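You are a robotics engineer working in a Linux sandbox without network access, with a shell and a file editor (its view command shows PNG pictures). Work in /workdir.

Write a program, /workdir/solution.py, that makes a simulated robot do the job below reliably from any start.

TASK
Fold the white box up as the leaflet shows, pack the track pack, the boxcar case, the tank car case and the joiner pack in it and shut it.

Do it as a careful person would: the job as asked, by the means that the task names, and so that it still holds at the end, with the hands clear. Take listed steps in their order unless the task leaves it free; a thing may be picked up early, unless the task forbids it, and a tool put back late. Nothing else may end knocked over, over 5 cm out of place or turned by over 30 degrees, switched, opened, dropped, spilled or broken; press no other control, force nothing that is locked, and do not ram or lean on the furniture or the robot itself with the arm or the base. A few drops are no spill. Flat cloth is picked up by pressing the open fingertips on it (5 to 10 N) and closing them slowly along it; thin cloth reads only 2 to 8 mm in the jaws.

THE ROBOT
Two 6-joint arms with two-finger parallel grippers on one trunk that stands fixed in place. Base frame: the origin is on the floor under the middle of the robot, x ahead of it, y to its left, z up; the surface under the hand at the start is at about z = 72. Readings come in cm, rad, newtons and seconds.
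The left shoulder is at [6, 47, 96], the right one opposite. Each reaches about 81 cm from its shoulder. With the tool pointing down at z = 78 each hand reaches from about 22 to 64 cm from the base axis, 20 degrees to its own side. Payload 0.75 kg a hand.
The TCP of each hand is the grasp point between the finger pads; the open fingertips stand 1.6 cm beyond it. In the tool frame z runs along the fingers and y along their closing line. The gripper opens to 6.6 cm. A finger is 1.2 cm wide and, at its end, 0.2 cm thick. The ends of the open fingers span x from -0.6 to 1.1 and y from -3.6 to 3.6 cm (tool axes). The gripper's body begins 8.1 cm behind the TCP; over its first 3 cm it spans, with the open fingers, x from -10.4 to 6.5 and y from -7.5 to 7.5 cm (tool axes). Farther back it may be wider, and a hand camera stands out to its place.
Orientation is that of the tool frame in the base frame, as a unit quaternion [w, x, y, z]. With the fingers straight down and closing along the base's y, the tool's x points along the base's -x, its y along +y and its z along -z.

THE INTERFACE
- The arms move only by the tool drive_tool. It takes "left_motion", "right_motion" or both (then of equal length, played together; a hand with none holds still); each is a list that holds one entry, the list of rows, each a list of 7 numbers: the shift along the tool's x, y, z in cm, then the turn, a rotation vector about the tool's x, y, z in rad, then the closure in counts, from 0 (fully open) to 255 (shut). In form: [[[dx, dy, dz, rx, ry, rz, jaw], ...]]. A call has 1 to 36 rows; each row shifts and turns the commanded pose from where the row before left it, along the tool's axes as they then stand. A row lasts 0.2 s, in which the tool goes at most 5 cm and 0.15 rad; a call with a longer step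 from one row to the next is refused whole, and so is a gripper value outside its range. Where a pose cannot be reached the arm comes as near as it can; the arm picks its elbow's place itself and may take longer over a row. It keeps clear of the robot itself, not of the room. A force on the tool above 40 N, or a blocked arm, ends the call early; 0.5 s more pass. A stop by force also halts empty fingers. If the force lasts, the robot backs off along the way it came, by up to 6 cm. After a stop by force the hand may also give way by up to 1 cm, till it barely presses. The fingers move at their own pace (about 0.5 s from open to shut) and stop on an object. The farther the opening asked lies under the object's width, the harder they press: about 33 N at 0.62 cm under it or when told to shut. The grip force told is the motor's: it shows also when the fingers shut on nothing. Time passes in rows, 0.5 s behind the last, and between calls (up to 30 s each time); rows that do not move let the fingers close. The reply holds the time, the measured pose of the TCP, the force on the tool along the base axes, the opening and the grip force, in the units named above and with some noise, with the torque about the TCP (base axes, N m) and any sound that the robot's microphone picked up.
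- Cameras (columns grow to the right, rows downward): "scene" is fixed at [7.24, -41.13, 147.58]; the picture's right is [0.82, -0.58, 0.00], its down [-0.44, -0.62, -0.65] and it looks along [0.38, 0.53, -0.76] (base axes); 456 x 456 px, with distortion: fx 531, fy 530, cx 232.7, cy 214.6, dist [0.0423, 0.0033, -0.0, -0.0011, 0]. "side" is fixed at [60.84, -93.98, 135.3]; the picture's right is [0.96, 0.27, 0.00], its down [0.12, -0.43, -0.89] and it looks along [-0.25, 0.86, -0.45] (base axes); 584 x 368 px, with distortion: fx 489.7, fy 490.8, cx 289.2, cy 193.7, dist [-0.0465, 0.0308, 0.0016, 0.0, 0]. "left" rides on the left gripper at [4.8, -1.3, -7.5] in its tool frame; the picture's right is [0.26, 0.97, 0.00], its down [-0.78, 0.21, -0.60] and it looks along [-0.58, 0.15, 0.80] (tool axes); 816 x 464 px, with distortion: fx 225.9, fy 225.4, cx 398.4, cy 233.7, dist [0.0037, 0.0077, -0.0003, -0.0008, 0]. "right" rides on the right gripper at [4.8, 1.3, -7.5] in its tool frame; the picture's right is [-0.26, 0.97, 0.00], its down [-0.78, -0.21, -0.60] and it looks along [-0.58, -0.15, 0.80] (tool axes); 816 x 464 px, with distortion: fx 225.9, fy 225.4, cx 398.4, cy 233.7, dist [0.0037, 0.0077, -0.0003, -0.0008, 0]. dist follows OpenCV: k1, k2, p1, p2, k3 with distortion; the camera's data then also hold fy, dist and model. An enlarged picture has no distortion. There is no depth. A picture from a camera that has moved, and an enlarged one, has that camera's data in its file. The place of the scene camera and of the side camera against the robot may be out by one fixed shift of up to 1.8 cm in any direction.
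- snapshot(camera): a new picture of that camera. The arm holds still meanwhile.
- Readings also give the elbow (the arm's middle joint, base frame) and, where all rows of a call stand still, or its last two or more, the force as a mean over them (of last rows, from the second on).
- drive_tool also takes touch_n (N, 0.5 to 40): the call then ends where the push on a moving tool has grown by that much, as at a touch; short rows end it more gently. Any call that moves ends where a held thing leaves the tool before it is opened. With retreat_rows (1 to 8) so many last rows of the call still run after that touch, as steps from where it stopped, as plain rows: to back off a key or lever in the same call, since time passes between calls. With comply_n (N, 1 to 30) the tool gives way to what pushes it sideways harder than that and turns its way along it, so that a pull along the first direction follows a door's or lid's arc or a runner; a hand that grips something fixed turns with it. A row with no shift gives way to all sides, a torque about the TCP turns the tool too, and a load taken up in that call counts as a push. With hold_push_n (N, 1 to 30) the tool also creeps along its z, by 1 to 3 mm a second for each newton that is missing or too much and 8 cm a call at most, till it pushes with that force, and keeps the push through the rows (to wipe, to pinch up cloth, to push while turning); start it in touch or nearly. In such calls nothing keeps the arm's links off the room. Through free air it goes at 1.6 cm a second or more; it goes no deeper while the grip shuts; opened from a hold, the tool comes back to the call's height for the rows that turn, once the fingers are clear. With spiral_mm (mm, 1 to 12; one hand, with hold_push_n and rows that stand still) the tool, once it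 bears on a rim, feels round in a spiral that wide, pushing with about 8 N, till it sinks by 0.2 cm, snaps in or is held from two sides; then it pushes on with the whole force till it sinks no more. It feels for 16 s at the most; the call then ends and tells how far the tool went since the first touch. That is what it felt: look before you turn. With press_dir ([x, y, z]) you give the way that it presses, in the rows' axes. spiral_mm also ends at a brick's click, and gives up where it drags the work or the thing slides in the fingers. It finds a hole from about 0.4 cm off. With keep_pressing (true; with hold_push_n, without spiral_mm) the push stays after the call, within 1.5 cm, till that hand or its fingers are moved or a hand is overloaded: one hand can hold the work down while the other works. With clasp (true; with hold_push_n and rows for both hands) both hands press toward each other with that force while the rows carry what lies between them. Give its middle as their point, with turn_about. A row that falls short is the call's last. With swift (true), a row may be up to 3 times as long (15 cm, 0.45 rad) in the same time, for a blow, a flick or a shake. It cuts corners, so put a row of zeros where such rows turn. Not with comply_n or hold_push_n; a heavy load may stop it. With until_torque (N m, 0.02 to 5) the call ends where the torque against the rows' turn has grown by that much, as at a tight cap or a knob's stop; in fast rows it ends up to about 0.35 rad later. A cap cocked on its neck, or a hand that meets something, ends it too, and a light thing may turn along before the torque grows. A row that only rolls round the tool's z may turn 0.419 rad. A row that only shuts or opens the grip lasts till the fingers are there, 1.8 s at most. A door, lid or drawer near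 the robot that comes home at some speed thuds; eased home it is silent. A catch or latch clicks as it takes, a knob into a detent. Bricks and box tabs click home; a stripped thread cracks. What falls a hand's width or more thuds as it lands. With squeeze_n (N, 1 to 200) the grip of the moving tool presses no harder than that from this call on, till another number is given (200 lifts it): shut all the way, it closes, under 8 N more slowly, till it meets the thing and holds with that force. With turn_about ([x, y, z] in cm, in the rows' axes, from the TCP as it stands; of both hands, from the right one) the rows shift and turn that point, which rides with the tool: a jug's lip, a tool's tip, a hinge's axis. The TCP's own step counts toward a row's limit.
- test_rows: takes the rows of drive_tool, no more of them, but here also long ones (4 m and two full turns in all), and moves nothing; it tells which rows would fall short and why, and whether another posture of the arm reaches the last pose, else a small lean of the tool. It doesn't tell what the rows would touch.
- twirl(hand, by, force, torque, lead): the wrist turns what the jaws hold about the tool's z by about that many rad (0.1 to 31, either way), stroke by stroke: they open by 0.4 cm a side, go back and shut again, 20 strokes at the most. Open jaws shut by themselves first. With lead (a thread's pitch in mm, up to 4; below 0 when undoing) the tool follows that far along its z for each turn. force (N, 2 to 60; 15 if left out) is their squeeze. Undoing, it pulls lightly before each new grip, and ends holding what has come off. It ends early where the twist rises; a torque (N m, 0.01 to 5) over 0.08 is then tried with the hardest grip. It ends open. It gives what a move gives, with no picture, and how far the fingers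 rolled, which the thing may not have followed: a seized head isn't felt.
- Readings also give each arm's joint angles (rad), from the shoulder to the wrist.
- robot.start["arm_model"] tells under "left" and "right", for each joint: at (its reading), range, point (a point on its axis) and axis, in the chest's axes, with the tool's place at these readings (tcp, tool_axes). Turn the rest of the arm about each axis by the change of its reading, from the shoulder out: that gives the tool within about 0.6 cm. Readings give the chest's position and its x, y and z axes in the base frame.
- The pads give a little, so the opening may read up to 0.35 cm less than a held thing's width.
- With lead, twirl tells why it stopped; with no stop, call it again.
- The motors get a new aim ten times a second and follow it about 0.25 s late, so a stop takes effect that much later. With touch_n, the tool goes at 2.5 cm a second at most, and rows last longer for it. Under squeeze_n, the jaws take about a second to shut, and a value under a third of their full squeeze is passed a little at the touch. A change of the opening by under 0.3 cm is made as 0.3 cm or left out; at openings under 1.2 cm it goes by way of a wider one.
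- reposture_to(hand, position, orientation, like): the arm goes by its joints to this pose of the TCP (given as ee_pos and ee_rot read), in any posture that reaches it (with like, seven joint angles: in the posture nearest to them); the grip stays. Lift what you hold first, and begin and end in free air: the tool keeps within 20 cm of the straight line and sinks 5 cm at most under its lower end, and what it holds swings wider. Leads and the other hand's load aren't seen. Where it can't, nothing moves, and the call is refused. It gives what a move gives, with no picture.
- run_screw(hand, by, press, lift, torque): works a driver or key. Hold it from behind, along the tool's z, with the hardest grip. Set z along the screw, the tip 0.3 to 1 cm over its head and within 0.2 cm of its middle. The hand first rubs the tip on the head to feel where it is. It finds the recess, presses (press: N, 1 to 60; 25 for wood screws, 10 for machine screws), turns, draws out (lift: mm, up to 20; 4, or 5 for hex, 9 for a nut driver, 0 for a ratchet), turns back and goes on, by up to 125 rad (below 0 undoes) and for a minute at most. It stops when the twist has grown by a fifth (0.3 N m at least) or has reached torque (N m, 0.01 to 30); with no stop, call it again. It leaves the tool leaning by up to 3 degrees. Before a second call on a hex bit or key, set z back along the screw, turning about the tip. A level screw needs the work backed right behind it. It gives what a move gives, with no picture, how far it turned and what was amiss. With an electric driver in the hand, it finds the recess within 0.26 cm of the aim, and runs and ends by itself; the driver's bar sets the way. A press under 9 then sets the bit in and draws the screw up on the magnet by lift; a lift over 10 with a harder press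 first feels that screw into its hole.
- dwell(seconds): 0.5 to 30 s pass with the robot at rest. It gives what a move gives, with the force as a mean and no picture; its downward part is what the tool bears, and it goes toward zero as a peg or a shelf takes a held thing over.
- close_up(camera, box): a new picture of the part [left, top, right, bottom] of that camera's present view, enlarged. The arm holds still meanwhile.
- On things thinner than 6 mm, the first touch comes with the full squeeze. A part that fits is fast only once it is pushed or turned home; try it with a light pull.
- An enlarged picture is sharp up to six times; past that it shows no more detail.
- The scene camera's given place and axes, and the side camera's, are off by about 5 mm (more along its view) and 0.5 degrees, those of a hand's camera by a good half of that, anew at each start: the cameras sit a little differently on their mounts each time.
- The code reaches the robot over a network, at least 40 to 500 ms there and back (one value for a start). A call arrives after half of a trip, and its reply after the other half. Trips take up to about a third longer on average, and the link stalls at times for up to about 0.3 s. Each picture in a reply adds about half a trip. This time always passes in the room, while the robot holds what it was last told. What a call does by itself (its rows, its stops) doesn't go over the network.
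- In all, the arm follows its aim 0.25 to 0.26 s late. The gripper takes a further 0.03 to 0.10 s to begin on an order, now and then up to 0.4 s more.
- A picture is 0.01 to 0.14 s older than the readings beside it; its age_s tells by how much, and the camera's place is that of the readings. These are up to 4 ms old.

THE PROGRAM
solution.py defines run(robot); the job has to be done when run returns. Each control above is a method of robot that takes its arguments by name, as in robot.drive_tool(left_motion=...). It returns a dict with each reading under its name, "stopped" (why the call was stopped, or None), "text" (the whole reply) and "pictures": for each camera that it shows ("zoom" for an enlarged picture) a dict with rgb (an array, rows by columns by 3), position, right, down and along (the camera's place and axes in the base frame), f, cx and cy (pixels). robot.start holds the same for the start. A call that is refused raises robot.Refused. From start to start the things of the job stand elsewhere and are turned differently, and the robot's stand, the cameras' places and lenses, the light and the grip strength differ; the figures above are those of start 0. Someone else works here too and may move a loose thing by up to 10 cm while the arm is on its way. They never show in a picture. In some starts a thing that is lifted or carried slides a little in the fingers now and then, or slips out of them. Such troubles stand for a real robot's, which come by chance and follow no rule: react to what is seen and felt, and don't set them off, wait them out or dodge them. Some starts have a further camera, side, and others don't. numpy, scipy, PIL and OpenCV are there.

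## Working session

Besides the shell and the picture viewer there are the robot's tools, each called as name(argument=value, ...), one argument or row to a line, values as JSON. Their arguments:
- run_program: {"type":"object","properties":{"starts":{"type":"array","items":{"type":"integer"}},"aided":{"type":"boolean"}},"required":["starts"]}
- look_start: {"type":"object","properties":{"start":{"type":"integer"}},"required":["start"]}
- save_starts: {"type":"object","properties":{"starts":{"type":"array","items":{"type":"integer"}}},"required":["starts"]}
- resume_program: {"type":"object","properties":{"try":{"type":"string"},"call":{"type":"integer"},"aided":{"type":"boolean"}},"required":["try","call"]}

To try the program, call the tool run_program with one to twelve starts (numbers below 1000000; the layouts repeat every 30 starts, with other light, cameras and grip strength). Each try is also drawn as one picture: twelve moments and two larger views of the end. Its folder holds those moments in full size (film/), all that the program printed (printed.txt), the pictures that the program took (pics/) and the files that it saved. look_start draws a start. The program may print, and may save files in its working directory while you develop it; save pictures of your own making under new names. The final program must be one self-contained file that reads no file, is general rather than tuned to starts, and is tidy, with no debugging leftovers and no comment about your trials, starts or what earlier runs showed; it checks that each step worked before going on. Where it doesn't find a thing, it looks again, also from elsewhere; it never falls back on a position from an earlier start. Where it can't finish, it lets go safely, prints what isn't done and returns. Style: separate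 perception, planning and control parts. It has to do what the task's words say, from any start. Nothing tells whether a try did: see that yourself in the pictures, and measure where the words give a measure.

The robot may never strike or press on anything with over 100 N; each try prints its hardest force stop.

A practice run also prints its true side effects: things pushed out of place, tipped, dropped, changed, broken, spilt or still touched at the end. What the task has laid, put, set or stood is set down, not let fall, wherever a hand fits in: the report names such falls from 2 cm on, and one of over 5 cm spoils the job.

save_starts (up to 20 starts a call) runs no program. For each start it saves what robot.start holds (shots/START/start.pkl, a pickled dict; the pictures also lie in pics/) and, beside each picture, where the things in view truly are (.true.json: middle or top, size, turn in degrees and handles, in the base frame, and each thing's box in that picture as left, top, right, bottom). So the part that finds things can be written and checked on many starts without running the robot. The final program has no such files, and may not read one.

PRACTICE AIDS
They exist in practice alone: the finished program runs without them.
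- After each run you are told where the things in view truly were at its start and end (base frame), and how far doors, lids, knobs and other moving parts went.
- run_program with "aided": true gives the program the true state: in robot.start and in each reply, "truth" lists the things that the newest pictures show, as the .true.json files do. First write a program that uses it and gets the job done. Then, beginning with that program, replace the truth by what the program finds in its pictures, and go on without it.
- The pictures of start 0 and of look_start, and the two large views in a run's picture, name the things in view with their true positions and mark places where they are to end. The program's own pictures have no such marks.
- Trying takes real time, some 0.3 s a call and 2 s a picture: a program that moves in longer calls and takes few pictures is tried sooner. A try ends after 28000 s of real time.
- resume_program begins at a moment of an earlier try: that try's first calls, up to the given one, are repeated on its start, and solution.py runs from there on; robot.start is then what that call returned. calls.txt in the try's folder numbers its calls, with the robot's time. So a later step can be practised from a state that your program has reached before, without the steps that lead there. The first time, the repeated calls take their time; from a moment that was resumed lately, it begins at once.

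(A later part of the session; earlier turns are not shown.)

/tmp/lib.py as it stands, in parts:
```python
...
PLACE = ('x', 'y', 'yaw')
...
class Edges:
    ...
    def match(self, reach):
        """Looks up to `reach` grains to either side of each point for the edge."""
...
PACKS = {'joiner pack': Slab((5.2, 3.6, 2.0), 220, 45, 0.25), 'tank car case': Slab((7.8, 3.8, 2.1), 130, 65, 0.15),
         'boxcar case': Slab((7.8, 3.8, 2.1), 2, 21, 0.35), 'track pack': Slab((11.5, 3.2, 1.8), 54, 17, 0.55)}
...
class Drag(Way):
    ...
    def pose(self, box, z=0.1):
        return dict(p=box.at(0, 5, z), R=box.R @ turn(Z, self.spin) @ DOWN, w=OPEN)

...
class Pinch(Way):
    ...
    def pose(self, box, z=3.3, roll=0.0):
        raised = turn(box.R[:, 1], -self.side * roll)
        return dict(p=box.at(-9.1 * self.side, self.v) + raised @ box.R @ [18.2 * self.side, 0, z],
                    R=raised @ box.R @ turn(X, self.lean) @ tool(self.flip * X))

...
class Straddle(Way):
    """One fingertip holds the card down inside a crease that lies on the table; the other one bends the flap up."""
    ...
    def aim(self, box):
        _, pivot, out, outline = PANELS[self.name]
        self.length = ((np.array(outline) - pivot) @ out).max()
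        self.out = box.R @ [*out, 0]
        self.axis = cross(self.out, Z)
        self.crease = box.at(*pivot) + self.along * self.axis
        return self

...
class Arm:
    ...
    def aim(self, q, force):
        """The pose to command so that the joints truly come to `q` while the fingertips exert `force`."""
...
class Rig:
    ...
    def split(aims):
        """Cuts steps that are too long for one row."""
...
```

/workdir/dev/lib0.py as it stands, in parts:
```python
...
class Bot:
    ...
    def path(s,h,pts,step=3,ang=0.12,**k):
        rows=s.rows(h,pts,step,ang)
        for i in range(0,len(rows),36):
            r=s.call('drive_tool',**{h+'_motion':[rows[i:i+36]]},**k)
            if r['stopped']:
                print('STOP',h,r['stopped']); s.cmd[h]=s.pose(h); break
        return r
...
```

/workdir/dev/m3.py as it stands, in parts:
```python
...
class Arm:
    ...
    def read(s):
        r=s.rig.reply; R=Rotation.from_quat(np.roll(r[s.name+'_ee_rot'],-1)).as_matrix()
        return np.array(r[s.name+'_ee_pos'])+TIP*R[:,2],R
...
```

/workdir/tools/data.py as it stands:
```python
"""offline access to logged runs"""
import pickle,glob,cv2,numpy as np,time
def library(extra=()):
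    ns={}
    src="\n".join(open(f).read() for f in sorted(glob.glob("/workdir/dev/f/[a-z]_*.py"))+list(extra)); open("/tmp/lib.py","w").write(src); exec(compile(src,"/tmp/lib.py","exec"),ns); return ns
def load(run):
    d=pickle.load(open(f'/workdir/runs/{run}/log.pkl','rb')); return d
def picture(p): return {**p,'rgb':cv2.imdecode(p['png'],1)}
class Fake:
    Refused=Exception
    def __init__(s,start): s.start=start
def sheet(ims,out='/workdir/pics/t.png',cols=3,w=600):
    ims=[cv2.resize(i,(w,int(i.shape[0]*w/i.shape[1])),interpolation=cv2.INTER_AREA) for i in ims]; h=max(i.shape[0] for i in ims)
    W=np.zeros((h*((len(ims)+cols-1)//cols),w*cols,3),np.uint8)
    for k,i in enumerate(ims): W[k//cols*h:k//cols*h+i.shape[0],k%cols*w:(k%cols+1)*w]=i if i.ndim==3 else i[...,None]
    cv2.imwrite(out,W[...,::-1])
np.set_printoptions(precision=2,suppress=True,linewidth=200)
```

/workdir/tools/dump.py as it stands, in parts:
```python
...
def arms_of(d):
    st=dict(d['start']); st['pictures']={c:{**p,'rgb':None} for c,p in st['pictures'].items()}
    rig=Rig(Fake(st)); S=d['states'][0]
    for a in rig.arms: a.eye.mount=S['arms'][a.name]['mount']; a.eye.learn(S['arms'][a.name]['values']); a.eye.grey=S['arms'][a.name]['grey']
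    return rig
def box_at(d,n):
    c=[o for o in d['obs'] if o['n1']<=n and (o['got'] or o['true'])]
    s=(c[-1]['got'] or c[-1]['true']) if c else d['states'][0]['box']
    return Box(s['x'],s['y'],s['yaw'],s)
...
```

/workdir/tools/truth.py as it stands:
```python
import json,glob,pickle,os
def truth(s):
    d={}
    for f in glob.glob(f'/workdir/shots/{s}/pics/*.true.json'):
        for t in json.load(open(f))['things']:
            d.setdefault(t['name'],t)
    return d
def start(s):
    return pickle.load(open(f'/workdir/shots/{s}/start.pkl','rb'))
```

```bash
cd /workdir && cat dev/v13.py; sed -n 1,25p dev/v12.py; python3 - <<'EOF'
import pickle,numpy as np
np.set_printoptions(precision=0,suppress=True,linewidth=200)
R=pickle.load(open('/workdir/dev/rooms.pkl','rb'))
for n in range(30):
    r=R[n]; print(n,'box',np.array(r['box']),'edge %.0f'%r['edge'],'leaf',r['leaf'],'board',np.array(r['board']),' '.join(k[:2]+str(np.array(v[:2]).round().astype(int)) for k,v in r['packs'].items()))
EOF
```

```text
import sys; sys.path.insert(0,'/workdir/dev')
from v12 import *
rig=Rig(Fake(start(0))); rep=Repertoire(*rig.arms)
print([(w.flip,w.pin.toward,w.pin.tilt,round(w.cost,1)) for w in rep.twists(-1,-1)]); print([(w.flip,w.pin.toward,w.pin.tilt,round(w.cost,1)) for w in rep.twists(1,-1)]); print([(w.pinch.flip,w.pinch.v,w.tilt,round(w.cost,1)) for w in rep.curls(False)])
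for n in range(30):
    room,box=room_of(n); box=box.but({**dict.fromkeys(PANELS,90),'back wall':37,'lid':8,'lid flap':50}); line='%2d'%n
    ok=PLACES[room.space(box,PLACES)>0.5]
    for name in PACKS:
        rated=[(room.rate_take(w),w) for w in rep.stows(name,1)]; good={}
        for r,w in sorted(rated,key=lambda t:t[0]):
            if r>0: good[w.arm,w.lean,w.flip]=r,w
        both=np.max([np.minimum(r,room.fitness(w,box,ok)) for r,w in good.values()] or [0*ok[:,0]-1],0)
        line+=' | %s %s take %.1f both %.1f n%d'%(name[:4],room.slabs[name][0].round().astype(int),max(r for r,_ in rated),both.max(),(both>0.6).sum())
    print(line,flush=True)
import sys; sys.path.insert(0,'/workdir/tools')
from data import *
from truth import start
L=library(); globals().update(L)
ROOMS=pickle.load(open('/workdir/dev/rooms.pkl','rb'))
def room_of(n):
    r=ROOMS[n]; leaf=r['leaf'].copy()
    if n in(12,17): leaf=np.array([r['box'][0]+25,25,0])
    edge=r['edge'] if 37<leaf[0]-r['edge']<45 else leaf[0]-41
    room=Room(edge,r['wall'] if r['wall']>60 else 75,leaf); room.slabs={'board':(r['board'],0),**{k:(p,0.6) for k,p in r['packs'].items()}}
    return room,Box(*r['box'])
def takeable(room,ways,name):
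    place,base=room.slabs[name]; out=[]
    for w in ways:
        if w.cost>=EASY: continue
        g=w.take(place,base); e=min(room.ease(w.arm,(g['p']+z*Z)[None],g['R'][None],g['w'],[name,'board'])[0][0] for z in(0,w.CARRY))
        if e>0: out.append((e*(1-w.cost/EASY),w))
    return out
if __name__=='__main__':
  rig=Rig(Fake(start(0))); rep=Repertoire(*rig.arms)
  for n in map(int,sys.argv[1:]):
    room,box=room_of(n); line=f'{n:2d} {box.place.round().astype(int)}'; t0=time.time()
    def stage(tag,needs,after={},near=None):
        global box,line
        try:
0 box [41. 17. -7.] edge 22 leaf [63.  8.  8.] board [ 44. -14.  -6.] jo[ 54 -15] ta[ 40 -13] bo[ 33 -12] tr[ 47 -14]
1 box [42. 11. 13.] edge 13 leaf [63. 16. -3.] board [ 36. -21.  26.] jo[ 45 -17] ta[ 32 -23] bo[ 26 -26] tr[ 39 -20]
2 box [40. 28. 29.] edge 14 leaf [ 64.  35. -12.] board [ 43.  -8. -14.] jo[ 54 -10] ta[40 -7] bo[33 -6] tr[47 -9]
3 box [ 47.  25. -11.] edge 28 leaf [67. 18. -5.] board [44. -4. -9.] jo[54 -6] ta[41 -4] bo[34 -3] tr[48 -5]
4 box [47. 21. 16.] edge 24 leaf [68. 20. -3.] board [ 43. -12.   5.] jo[ 54 -11] ta[ 40 -12] bo[ 33 -13] tr[ 46 -12]
5 box [ 34.  22. -21.] edge 15 leaf [60. 29.  2.] board [ 41.  -8. 204.] jo[ 32 -12] ta[44 -6] bo[51 -4] tr[38 -9]
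6 box [33. 27. 33.] edge 19 leaf [57. 31. 12.] board [ 44.  -9. 220.] jo[ 36 -16] ta[46 -6] bo[52 -2] tr[ 41 -11]
7 box [ 42.  21. -16.] edge 23 leaf [63.  8.  4.] board [ 43. -17. 173.] jo[ 33 -16] ta[ 47 -17] bo[ 54 -18] tr[ 40 -16]
8 box [ 41.   7. -11.] edge 22 leaf [60. 25.  1.] board [ 49. -18. 160.] jo[ 39 -14] ta[ 52 -19] bo[ 59 -21] tr[ 46 -16]
9 box [39. 22. -8.] edge 25 leaf [63. 24. -5.] board [ 42. -11.  -4.] jo[ 53 -12] ta[ 39 -11] bo[ 32 -10] tr[ 46 -11]
10 box [36. 10.  1.] edge 22 leaf [60. 23.  6.] board [ 49. -22.  -4.] jo[ 59 -23] ta[ 45 -22] bo[ 38 -22] tr[ 52 -23]
11 box [37. 35. 32.] edge 21 leaf [58. 40.  2.] board [ 40.  -3. 205.] jo[31 -7] ta[44 -1] bo[50  2] tr[37 -4]
12 box [44. 22. -7.] edge 23 leaf [90.  1. -0.] board [ 49. -14.  88.] jo[50 -3] ta[ 49 -17] bo[ 49 -24] tr[ 49 -10]
13 box [49. 29. -4.] edge 31 leaf [75. 28. -1.] board [ 52.  -9. 158.] jo[42 -5] ta[ 55 -11] bo[ 61 -13] tr[48 -8]
14 box [ 31.  35. -16.] edge 16 leaf [55. 39.  4.] board [ 45.  -3. 163.] jo[35  0] ta[48 -4] bo[55 -7] tr[42 -2]
15 box [36. 13. 12.] edge 21 leaf [63.  8. -2.] board [ 39. -18.  -3.] jo[ 49 -19] ta[ 36 -18] bo[ 28 -18] tr[ 42 -18]
16 box [47. 30. -1.] edge 13 leaf [75. 16.  8.] board [52. -6.  2.] jo[62 -6] ta[48 -6] bo[42 -6] tr[56 -6]
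17 box [48. 28.  4.] edge 25 leaf [ 94. -12.  -1.] board [53. -8. 97.] jo[52  2] ta[ 54 -12] bo[ 55 -19] tr[53 -5]
18 box [39. 25.  4.] edge 22 leaf [63. 34.  0.] board [37. -8. 31.] jo[46 -2] ta[ 34 -10] bo[ 28 -13] tr[40 -6]
19 box [32. 18. 13.] edge 16 leaf [64. 18.  2.] board [ 43. -11. 211.] jo[ 34 -16] ta[46 -9] bo[52 -6] tr[ 40 -12]
20 box [51. 24.  6.] edge 26 leaf [70. 30.  2.] board [ 53.  -8. 160.] jo[43 -4] ta[56 -9] bo[ 63 -11] tr[50 -6]
21 box [ 45.  23. -23.] edge 14 leaf [68. 17.  1.] board [ 49.  -7. 206.] jo[ 39 -12] ta[52 -6] bo[58 -3] tr[46 -9]
22 box [49. 26. 20.] edge 18 leaf [77. 26. -2.] board [ 52.  -8. -16.] jo[ 62 -12] ta[48 -7] bo[42 -5] tr[ 55 -10]
23 box [48. 18. -8.] edge 9 leaf [71. 28. -3.] board [ 51. -15.  -3.] jo[ 61 -16] ta[ 47 -15] bo[ 40 -15] tr[ 54 -15]
24 box [42.  7. 14.] edge 26 leaf [65. 10. -2.] board [ 54. -26. 187.] jo[ 44 -27] ta[ 58 -25] bo[ 65 -24] tr[ 51 -26]
25 box [37. 17. 18.] edge 17 leaf [61. 16. -4.] board [ 43. -13. 176.] jo[ 33 -12] ta[ 47 -13] bo[ 54 -14] tr[ 40 -13]
26 box [41. 16. 17.] edge 12 leaf [67. 14. -4.] board [ 55. -23. 195.] jo[ 44 -26] ta[ 58 -22] bo[ 65 -20] tr[ 51 -24]
27 box [43. 18. 13.] edge 22 leaf [66. 24.  2.] board [ 42. -12.  -5.] jo[ 52 -13] ta[ 38 -12] bo[ 31 -11] tr[ 45 -12]
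28 box [42. 15. 12.] edge 27 leaf [70. 14.  2.] board [ 47. -20.  10.] jo[ 57 -18] ta[ 44 -20] bo[ 37 -22] tr[ 50 -19]
29 box [43. 32.  0.] edge 23 leaf [69. 30.  0.] board [ 42.  -7. 137.] jo[34  1] ta[45 -9] bo[ 50 -14] tr[40 -4]
```

```bash
cd /workdir && cat > tools/lifts.py <<'EOF'
import sys; sys.path.insert(0,'/workdir/tools')
from dump import *
NAMES={'rs':'right side','ls':'left side','rlw':'right lid wing','llw':'left lid wing','lf':'lid flap'}
rows=[]
for run in sys.argv[1:]:
    d=load(run); rig=arms_of(d); lines=open(f'/workdir/runs/{run}/diag.txt').read().split('\n')
    for k,l in enumerate(lines):
        m=re.match(r'#(\d+) t\d+ lift (\w+) (\w) (-?\d) (-?1) (\w+)',l)
        if not m: continue
        n=int(m[1]); name=NAMES[m[2]]; arm=rig.left if m[3]=='l' else rig.right
        i=max(j for j in range(n-12,n) if d['log'][j]['args'].get('squeeze_n')==6 and len(d['log'][j]['args'][arm.name+'_motion'][0])>=14)
        box=box_at(d,i); way=Straddle(arm=arm,name=name,along=int(m[4]),flip=int(m[5])).aim(box); o=[]
        for j in (i-1,i):
            rig.reply=r=d['log'][j]['reply']; p,R=arm.pose(); F=np.array(r[arm.name+'_force'])
            o+=[way.out@(p-way.crease)+arm.width/2-way.length,np.degrees(np.arcsin(R[:,2]@way.out)),p[2],F[2],arm.width-way.length]
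        ang=[next((t['now'] for t in d['log'][j]['reply'].get('truth') or [] if t['name']=='white box '+name),np.nan) for j in range(i,n)]
        nxt=re.search(m[2]+r' (-?[\d.]+)\(',lines[k+1]); res=float(nxt[1]) if nxt else np.nan
        ws=[d['log'][j]['reply'][arm.name+'_grip_width']-way.length for j in range(i+1,n-1)]
        print(run[9:].rjust(2),m[2].ljust(3),m[3],m[5].rjust(2),'gap %.2f roll %4.1f z %.2f F %2.0f w%.1f| gap %5.2f roll %4.1f z %.2f F %2.0f w %.2f'%tuple(o),'|',' '.join('%.0f'%a for a in ang),'|',' '.join('%.1f'%a for a in ws),'=>',res)
EOF
python3 tools/lifts.py 063_start{15,0,20,9,24,13,7,18}
```

```text
15 rs  l  1 gap 0.44 roll -1.2 z 0.09 F 18 w1.3| gap -0.02 roll  0.6 z 0.19 F 19 w 0.89 | 2 4 1 1 | 0.9 -0.2 => nan
15 rs  l  1 gap 0.68 roll -1.4 z 0.11 F 16 w1.3| gap -0.22 roll  0.5 z 0.21 F 16 w 0.41 | 4 6 8 12 17 23 7 | 0.4 0.4 0.4 -0.0 -0.0 => 6.8
15 ls  l  1 gap 0.44 roll -1.2 z 0.16 F 26 w1.1| gap -0.23 roll  0.6 z 0.26 F 30 w 0.46 | 2 4 7 10 16 3 3 | 0.5 0.4 0.4 0.4 -0.5 => 2.7
15 ls  l  1 gap 0.57 roll -1.1 z 0.16 F 31 w1.3| gap -0.15 roll  0.4 z 0.26 F 33 w 0.53 | 5 7 10 13 19 27 9 | 0.5 0.5 0.5 0.5 0.4 => 9.1
15 rlw l  1 gap 0.52 roll -1.1 z 0.09 F 14 w1.9| gap -0.28 roll -0.1 z 0.13 F 15 w 1.07 | 3 6 8 13 1 1 | 1.1 1.0 1.0 -0.4 => 0.8
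15 rlw l  1 gap 0.37 roll -1.3 z 0.06 F 15 w1.9| gap -0.21 roll -0.1 z 0.10 F 18 w 1.28 | 3 6 9 13 20 28 11 | 1.3 1.2 1.2 1.2 0.7 => 10.9
15 llw l  1 gap 0.52 roll -1.1 z 0.17 F 29 w1.8| gap -0.35 roll  0.3 z 0.23 F 32 w 0.95 | 4 6 9 13 19 28 10 | 0.9 0.9 0.9 0.9 0.8 => 10.3
15 lf  l  1 gap 0.58 roll -1.5 z 0.05 F 26 w1.9| gap -0.26 roll  0.2 z 0.14 F 29 w 1.08 | 3 5 8 12 18 4 4 | 1.1 1.1 1.0 1.0 -0.3 => 4.3
15 lf  l  1 gap 0.64 roll -0.9 z 0.09 F 26 w2.0| gap -0.35 roll  0.6 z 0.17 F 27 w 1.03 | 6 9 12 16 22 31 11 | 1.0 1.0 1.0 0.9 0.8 => 11.2
 0 rs  l  1 gap 0.54 roll -1.5 z 0.23 F 21 w1.2| gap  0.08 roll  0.6 z 0.37 F 17 w 0.60 | 2 5 8 11 17 24 8 | 0.6 0.6 0.6 0.5 0.5 => 7.5
 0 ls  l  1 gap 0.47 roll -1.4 z 0.24 F 25 w1.3| gap -0.13 roll  0.4 z 0.32 F 32 w 0.67 | 2 5 8 11 17 24 8 | 0.7 0.6 0.6 0.6 0.5 => 7.9
 0 rlw l  1 gap 0.50 roll -1.4 z 0.26 F 19 w1.9| gap -0.20 roll  0.5 z 0.36 F 22 w 1.09 | 3 6 9 13 19 4 4 | 1.1 1.1 1.1 1.0 -0.4 => 4.3
 0 rlw l  1 gap 0.48 roll -1.3 z 0.25 F 18 w1.9| gap -0.20 roll  0.3 z 0.34 F 20 w 1.05 | 7 9 12 16 22 32 12 | 1.0 1.0 1.0 0.9 0.8 => 12.2
 0 llw l  1 gap 0.68 roll -1.1 z 0.26 F 29 w1.9| gap -0.27 roll  0.2 z 0.33 F 31 w 0.94 | 3 6 9 13 19 28 10 | 0.9 0.9 0.9 0.8 0.8 => 10.4
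 0 lf  l  1 gap 0.55 roll -1.1 z 0.26 F 22 w2.0| gap -0.00 roll  0.7 z 0.40 F 19 w 1.43 | 3 5 9 13 1 1 | 1.4 1.4 1.4 -0.4 => 1.0
 0 lf  l  1 gap 0.53 roll -1.4 z 0.28 F 25 w1.9| gap  0.08 roll  0.2 z 0.36 F 23 w 1.36 | 3 6 9 13 20 29 10 | 1.4 1.4 1.3 1.2 1.1 => 10.5
20 rs  l  1 gap 0.48 roll -1.3 z 0.14 F 18 w1.3| gap -0.06 roll  0.7 z 0.25 F 17 w 0.77 | 3 4 8 11 17 22 6 | 0.8 0.8 0.7 0.7 -0.0 => 6.4
20 ls  l  1 gap 0.52 roll -1.2 z 0.09 F 29 w1.3| gap -0.11 roll  0.1 z 0.21 F 28 w 0.70 | 2 5 8 11 17 25 8 | 0.7 0.7 0.7 0.6 0.6 => 8.5
20 rlw l -1 gap 0.42 roll -1.0 z 0.16 F 15 w1.9| gap -0.19 roll  0.4 z 0.24 F 18 w 1.30 | 3 5 8 13 2 2 | 1.3 1.3 1.3 -0.2 => 2.4
20 rlw l -1 gap 0.48 roll -1.0 z 0.17 F 17 w2.0| gap -0.22 roll  0.8 z 0.25 F 19 w 1.21 | 6 7 10 14 21 30 11 | 1.2 1.2 1.2 1.1 1.0 => 11.0
20 llw l  1 gap 0.37 roll -1.4 z 0.15 F 22 w1.9| gap -0.05 roll  0.4 z 0.25 F 24 w 1.40 | 3 5 8 12 20 29 9 | 1.4 1.4 1.4 1.3 1.2 => 9.4
20 lf  l  1 gap 0.62 roll -1.4 z 0.14 F 19 w1.9| gap  0.04 roll  0.1 z 0.23 F 20 w 1.18 | 2 5 8 12 18 3 4 | 1.2 1.2 1.1 1.1 -0.3 => 3.6
20 lf  l  1 gap 0.50 roll -1.2 z 0.15 F 14 w2.0| gap -0.07 roll  0.4 z 0.26 F 19 w 1.38 | 6 8 12 16 22 28 11 | 1.4 1.3 1.3 1.2 0.3 => 10.6
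 9 rs  l  1 gap 0.48 roll -1.5 z 0.12 F 17 w1.3| gap  0.18 roll  0.1 z 0.21 F 18 w 0.97 | 2 5 8 11 17 3 3 | 1.0 0.9 0.9 0.8 -0.2 => 3.2
 9 rs  l  1 gap 0.45 roll -1.3 z 0.11 F 18 w1.3| gap  0.06 roll  0.1 z 0.21 F 18 w 0.92 | 5 8 11 14 20 25 10 | 0.9 0.9 0.9 0.8 -0.2 => 9.5
 9 ls  l  1 gap 0.69 roll -1.2 z 0.18 F 30 w1.2| gap -0.27 roll  0.4 z 0.24 F 31 w 0.22 | 2 4 7 10 16 23 4 | 0.2 0.2 0.2 0.2 0.1 => 4.4
 9 rlw l  1 gap 0.67 roll -1.3 z 0.11 F 15 w1.9| gap -0.01 roll  0.6 z 0.23 F 18 w 1.21 | 3 5 8 13 0 0 | 1.2 1.2 1.1 -0.4 => 0.5
 9 rlw l  1 gap 0.48 roll -1.5 z 0.13 F 16 w1.9| gap -0.10 roll  0.0 z 0.21 F 18 w 1.23 | 3 6 9 13 19 5 5 | 1.2 1.2 1.2 1.1 -0.5 => 5.1
 9 rlw l  1 gap 0.48 roll -1.5 z 0.12 F 15 w1.9| gap  0.00 roll  0.3 z 0.22 F 17 w 1.30 | 8 10 14 18 25 34 13 | 1.3 1.3 1.2 1.2 0.8 => 12.7
 9 llw l  1 gap 0.56 roll -1.3 z 0.16 F 29 w1.9| gap -0.35 roll  0.1 z 0.22 F 32 w 0.92 | 3 6 9 13 19 28 10 | 0.9 0.9 0.9 0.8 0.8 => 10.1
 9 lf  l  1 gap 0.61 roll -1.5 z 0.12 F 29 w2.0| gap -0.17 roll  0.1 z 0.20 F 32 w 1.14 | 2 5 8 12 0 0 | 1.1 1.1 1.1 -0.5 => 0.4
 9 lf  l  1 gap 0.58 roll -1.5 z 0.11 F 29 w1.9| gap -0.13 roll -0.1 z 0.19 F 32 w 1.14 | 2 5 8 11 0 0 0 | 1.1 1.1 1.1 -0.2 -0.5 => 0.5
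 9 lf  l  1 gap 0.60 roll -1.5 z 0.14 F 28 w2.0| gap -0.17 roll  0.0 z 0.20 F 28 w 1.14 | 3 6 9 13 19 28 10 | 1.1 1.1 1.1 1.0 0.9 => 10.2
24 rs  l  1 gap 0.44 roll -1.2 z 0.06 F 16 w1.4| gap  0.16 roll  0.4 z 0.19 F 16 w 0.94 | 2 4 7 11 1 1 | 0.9 0.9 0.9 -0.3 => 0.7
24 rs  l  1 gap 0.33 roll -1.5 z 0.09 F 15 w1.3| gap  0.03 roll  0.0 z 0.17 F 17 w 0.94 | 2 5 8 12 18 4 4 | 0.9 0.9 0.9 0.8 -0.4 => 3.8
24 rs  l  1 gap 0.46 roll -1.1 z 0.10 F 18 w1.3| gap -0.00 roll  0.5 z 0.17 F 18 w 0.87 | 6 8 11 15 21 26 8 | 0.9 0.9 0.8 0.8 0.0 => 8.5
24 ls  l -1 gap 0.59 roll -1.3 z 0.07 F 25 w1.3| gap -0.32 roll  0.5 z 0.17 F 28 w 0.42 | 2 4 7 10 0 0 | 0.4 0.4 0.4 -0.5 => 0.4
24 ls  l -1 gap 0.53 roll -1.3 z 0.09 F 23 w1.3| gap -0.27 roll  0.3 z 0.18 F 28 w 0.52 | 2 5 7 10 0 0 | 0.5 0.5 0.5 -0.5 => 0.3
24 ls  l -1 gap 0.56 roll -1.5 z 0.10 F 27 w1.3| gap -0.30 roll  0.5 z 0.19 F 30 w 0.46 | 2 5 7 11 16 24 8 | 0.5 0.5 0.4 0.4 0.3 => 7.5
24 rlw l  1 gap 0.38 roll -1.5 z 0.10 F 18 w1.8| gap -0.02 roll  0.6 z 0.22 F 18 w 1.27 | 3 5 9 13 0 0 | 1.3 1.3 1.2 -0.2 => 0.5
24 rlw l  1 gap 0.32 roll -1.5 z 0.12 F 17 w1.8| gap -0.03 roll  0.0 z 0.19 F 21 w 1.33 | 2 5 8 13 0 0 | 1.3 1.3 1.3 -0.3 => 0.5
24 rlw l  1 gap 0.29 roll -1.5 z 0.10 F 16 w1.9| gap -0.08 roll  0.6 z 0.21 F 19 w 1.40 | 3 5 8 12 0 0 | 1.4 1.4 1.3 -0.2 => 0.5
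24 rlw l  1 gap 0.43 roll -1.5 z 0.12 F 21 w1.9| gap  0.01 roll  0.7 z 0.25 F 17 w 1.19 | 3 6 9 13 0 0 | 1.2 1.2 1.2 -0.4 => 0.5
24 rlw l  1 gap 0.55 roll -1.0 z 0.11 F 18 w2.0| gap -0.20 roll  0.7 z 0.22 F 20 w 1.19 | 4 5 9 12 19 5 5 | 1.2 1.2 1.1 1.1 -0.4 => 4.9
24 rlw l  1 gap 0.53 roll -1.5 z 0.11 F 17 w1.9| gap -0.18 roll  0.6 z 0.21 F 17 w 1.02 | 8 10 13 17 23 28 9 | 1.0 1.0 1.0 0.3 0.0 => 9.3
24 llw l  1 gap 0.44 roll -1.5 z 0.11 F 24 w1.8| gap -0.26 roll  0.4 z 0.23 F 28 w 1.12 | 4 7 10 14 20 30 11 | 1.1 1.1 1.1 1.0 0.9 => 11.3
24 lf  l  1 gap 0.64 roll -1.5 z 0.12 F 25 w1.9| gap -0.06 roll -0.1 z 0.18 F 27 w 1.17 | 2 5 8 12 0 0 | 1.2 1.2 1.1 -0.5 => 0.5
24 lf  l  1 gap 0.59 roll -1.5 z 0.11 F 28 w1.9| gap -0.06 roll  0.3 z 0.20 F 32 w 1.17 | 2 5 8 12 2 2 | 1.2 1.2 1.1 -0.4 => 1.9
24 lf  l  1 gap 0.71 roll -1.4 z 0.13 F 25 w2.0| gap -0.04 roll  0.4 z 0.20 F 29 w 1.17 | 4 6 10 14 20 28 10 | 1.1 1.1 1.1 1.0 0.9 => 10.0
13 rs  l  1 gap 0.30 roll -1.6 z 0.22 F 17 w1.3| gap -0.08 roll  0.4 z 0.35 F 17 w 0.73 | 2 4 7 11 17 6 6 | 0.7 0.7 0.7 0.6 -0.5 => 5.7
13 ls  l -1 gap 0.57 roll -1.3 z 0.24 F 31 w1.3| gap  0.00 roll  0.2 z 0.31 F 29 w 0.71 | 2 5 8 12 17 25 8 | 0.7 0.7 0.7 0.6 0.6 => 7.9
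13 rlw l  1 gap 0.62 roll -1.2 z 0.26 F 18 w2.0| gap -0.19 roll -0.2 z 0.30 F 19 w 1.13 | 2 5 8 13 2 2 | 1.1 1.1 1.1 -0.4 => 1.9
13 rlw l  1 gap 0.35 roll -1.4 z 0.24 F 20 w1.8| gap -0.19 roll -0.1 z 0.28 F 21 w 1.22 | 4 6 10 14 20 30 11 | 1.2 1.2 1.2 1.1 1.0 => 11.3
13 llw l  1 gap 0.62 roll -1.4 z 0.25 F 29 w1.9| gap -0.12 roll -0.1 z 0.34 F 31 w 1.11 | 3 7 10 13 20 29 11 | 1.1 1.1 1.1 1.0 0.9 => 10.6
13 lf  l  1 gap 0.53 roll -1.5 z 0.24 F 23 w1.9| gap -0.02 roll  0.3 z 0.35 F 22 w 1.25 | 3 5 8 12 18 4 4 | 1.2 1.2 1.2 1.1 -0.3 => 4.1
 7 rs  l  1 gap 0.77 roll -1.2 z 0.05 F 14 w1.3| gap  0.02 roll  0.8 z 0.15 F 13 w 0.40 | 3 5 8 10 16 23 6 | 0.4 0.4 0.4 0.3 0.0 => 5.6
 7 ls  l  1 gap 0.57 roll -1.5 z 0.01 F 23 w1.3| gap  0.03 roll  0.2 z 0.14 F 26 w 0.67 | 2 5 7 11 16 24 8 | 0.7 0.6 0.6 0.6 0.5 => 7.8
18 rs  l  1 gap 0.46 roll -0.9 z 0.12 F 18 w1.3| gap -0.02 roll  0.9 z 0.23 F 20 w 0.83 | 2 2 1 | -0.3 => nan
18 rs  l  1 gap 0.43 roll -1.3 z 0.10 F 17 w1.3| gap -0.22 roll -0.1 z 0.15 F 18 w 0.64 | 3 6 9 12 18 25 8 | 0.6 0.6 0.6 0.6 0.3 => 8.0
18 ls  l  1 gap 0.59 roll -1.3 z 0.15 F 28 w1.3| gap -0.13 roll  0.3 z 0.25 F 27 w 0.56 | 2 4 8 10 16 24 7 | 0.6 0.5 0.5 0.5 0.4 => 7.2
18 rlw l -1 gap 0.59 roll -1.2 z 0.07 F 15 w1.9| gap -0.14 roll  0.5 z 0.18 F 18 w 1.16 | 3 6 9 0 0 | 1.2 1.2 -0.3 => nan
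18 rlw l -1 gap 0.62 roll -1.3 z 0.09 F 15 w1.9| gap -0.56 roll -0.1 z 0.15 F 19 w 0.65 | 3 5 8 12 18 4 4 | 0.7 0.6 0.6 0.5 -0.5 => 3.9
18 rlw l -1 gap 0.74 roll -1.3 z 0.10 F 15 w1.9| gap -0.06 roll  0.2 z 0.16 F 16 w 1.08 | 7 10 13 17 17 25 9 | 1.1 1.0 1.0 -0.0 -0.1 => 8.7
18 llw l  1 gap 0.70 roll -1.2 z 0.14 F 27 w1.9| gap -0.19 roll  0.4 z 0.21 F 32 w 1.01 | 3 6 9 13 19 28 10 | 1.0 1.0 1.0 0.9 0.9 => 10.5
18 lf  l  1 gap 0.47 roll -1.5 z 0.10 F 19 w1.9| gap -0.12 roll  0.2 z 0.17 F 21 w 1.17 | 3 5 8 12 0 0 0 | 1.2 1.2 1.1 0.2 -0.5 => 0.4
18 lf  l  1 gap 0.46 roll -1.5 z 0.10 F 16 w1.9| gap -0.13 roll  0.7 z 0.22 F 18 w 1.29 | 4 5 8 12 19 3 4 | 1.3 1.2 1.2 1.2 -0.2 => 3.6
18 lf  l  1 gap 0.43 roll -1.5 z 0.11 F 17 w1.9| gap -0.18 roll -0.2 z 0.16 F 20 w 1.21 | 5 8 12 16 22 25 9 | 1.2 1.2 1.1 1.1 0.0 => 9.0
```

```bash
cd /workdir && python3 - <<'EOF'
import sys; sys.path.insert(0,'/workdir/tools')
from dump import *
for n in (15,0,20,9,24,13,18):
    d=load(f'063_start{n}'); out=[]
    for k,o in enumerate(d['obs']):
        if o['true']:
            e=np.array([o['true'][a]-o['box'][a] for a in PLACE])
            if np.abs(e*[1,1,0.3]).max()>1.0: out.append('%d:%s%s'%(k,d['log'][o['n']]['tag'][-5:],e.round(1)))
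    print(n,' '.join(out))
    print('   left-tool:',[(i,l['tag'][-5:]) for i,l in enumerate(d['log'],1) if l['reply'].get('stopped') and 'left the' in l['reply']['stopped'] and l['tag']!='raise_flap'], 'heard',[(i,l['tag'][-5:],''.join(re.findall('heard.*',l['reply']['text']))[:30]) for i,l in enumerate(d['log'],1) if 'heard' in l['reply'].get('text','')])
    # board / packs moved while outside
    last={}
    for i,l in enumerate(d['log'],1):
        for t in l['reply'].get('truth') or []:
            if t['name'] in PACKS or t['name']=='packing board':
                c=np.array(t['centre'])
                if t['name'] in last and c[2]<73.8 and c[2]>72.2 and last[t['name']][2]>73.4 and last[t['name']][2]<73.8 and np.linalg.norm(c-last[t['name']])>0.6 and c[2]>73.4: print('   moved',i,l['tag'],t['name'],last[t['name']],c)
                last[t['name']]=c
EOF
grep -h "looked again" -B2 runs/063_start{15,0,20,9,24,13,18}/diag.txt | cut -c1-120 | head -40
```

```text
15 
   left-tool: [(416, 'front')] heard [(422, 'front', 'heard: click, click')]
0 1:_flap[-1.   0.2  0.9]
   left-tool: [(382, 'front'), (384, 'front')] heard [(391, 'front', 'heard: click, click')]
20 32:_flap[-1.1  0.   2.8]
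   left-tool: [(396, 'front')] heard [(401, 'front', 'heard: click, click')]
9 2:_flap[-1.2  0.4  0.2]
   left-tool: [(405, 'front'), (407, 'front')] heard [(412, 'front', 'heard: click, click')]
24 5:_flap[-1.1 -0.   1.2] 21:_ears[ 1.1 -0.3 -3.2] 39:_flap[-1.1  0.2 -0.3]
   left-tool: [] heard [(533, 'front', 'heard: click, click')]
13 1:_flap[ 1.5 -0.9  0. ] 4:_flap[-1.1  0.2  0.1] 12:_flap[ 1.2 -0.7  0.1] 47:stow[-0.1 -1.1 -0. ] 48:stow[-1.3 -0.5  6.4]
   left-tool: [(449, 'front')] heard [(456, 'front', 'heard: click, click')]
18 
   left-tool: [(389, 'front')] heard [(395, 'front', 'heard: click, click')]
   moved 778 stow joiner pack [46.3 -2.4 73.6] [47.6 -4.6 73.6]
   moved 801 stow joiner pack [47.6 -4.6 73.6] [48.8 -6.7 73.6]
#228 t651 obs 9 l 2 cpu1  x 40.2(-0.0) y 16.0(+0.0) yaw 4.7(-0.1) ls 45.4(+2.0)  
#234 t662 obs 10 l 2 cpu1  x 40.2(-0.0) y 16.0(+0.0) yaw 4.7(-0.1)  
#235 t666 app looked again
--
#250 t700 shift [40.54 15.78  4.13] [40. 26.  0.]
#258 t729 obs 12 l 2 cpu1  x 40.5(-0.0) y 15.8(+0.0) yaw 3.7(+0.5)  
#260 t740 app looked again
--
#352 t990 obs 17 l 2 cpu2  x 45.7(+0.1) y 22.0(+0.1) yaw -24.3(+0.1) lfe 91.7(+1.4)  
#358 t1001 obs 18 l 2 cpu1  x 45.7(+0.1) y 22.0(+0.1) yaw -24.3(+0.1)  
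#359 t1004 app looked again
--
#430 t1168 == raise_flap right lid wing
#437 t1188 obs 22 l 2 cpu1  x 42.0(+0.1) y 8.3(-0.1) yaw -4.3(-0.2)  
#438 t1195 app looked again
--
#503 t1343 obs 26 l 2 cpu1  x 41.0(+0.0) y 8.6(-0.1) yaw -4.3(+0.5) rlw 54.2(-0.7)  
#511 t1370 obs 27 l 2 cpu1  x 41.0(+0.1) y 8.6(-0.0) yaw -4.3(+0.5)  
#513 t1381 app looked again
--
#528 t1422 == raise_flap left lid wing
#534 t1436 obs 29 l 2 cpu1  x 41.1(+0.1) y 8.6(+0.0) yaw -4.3(+0.4)  
#535 t1441 app looked again
--
#556 t1476 obs 30 l 2 cpu1  x 41.3(+0.1) y 8.6(+0.0) yaw -4.3(+0.4) llw 10.3(-1.6)  
#562 t1489 obs 31 l 2 cpu1  x 41.3(+0.1) y 8.6(-0.0) yaw -4.3(+0.4)  
#563 t1494 app looked again
--
#604 t1585 == raise_flap lid flap
#610 t1604 obs 35 l 2 cpu1  x 42.1(+0.1) y 8.1(-0.1) yaw -6.3(+0.3)  
#611 t1610 app looked again
--
#674 t1744 == raise_back
#682 t1773 obs 40 r 2 cpu1  x 42.1(+0.2) y 7.5(-0.3) yaw -6.3(+0.4)  
#683 t1779 app looked again
--
#713 t1866 shift [42.25  7.27 -6.03] [ 38.5   2.  -10. ]
#722 t1899 obs 42 l 2 cpu1  x 42.1(+0.0) y 7.4(-0.1) yaw -6.3(+0.2) {'bw': (38, 33), 'l': (9, 14)} 
#724 t1909 app looked again
--
```

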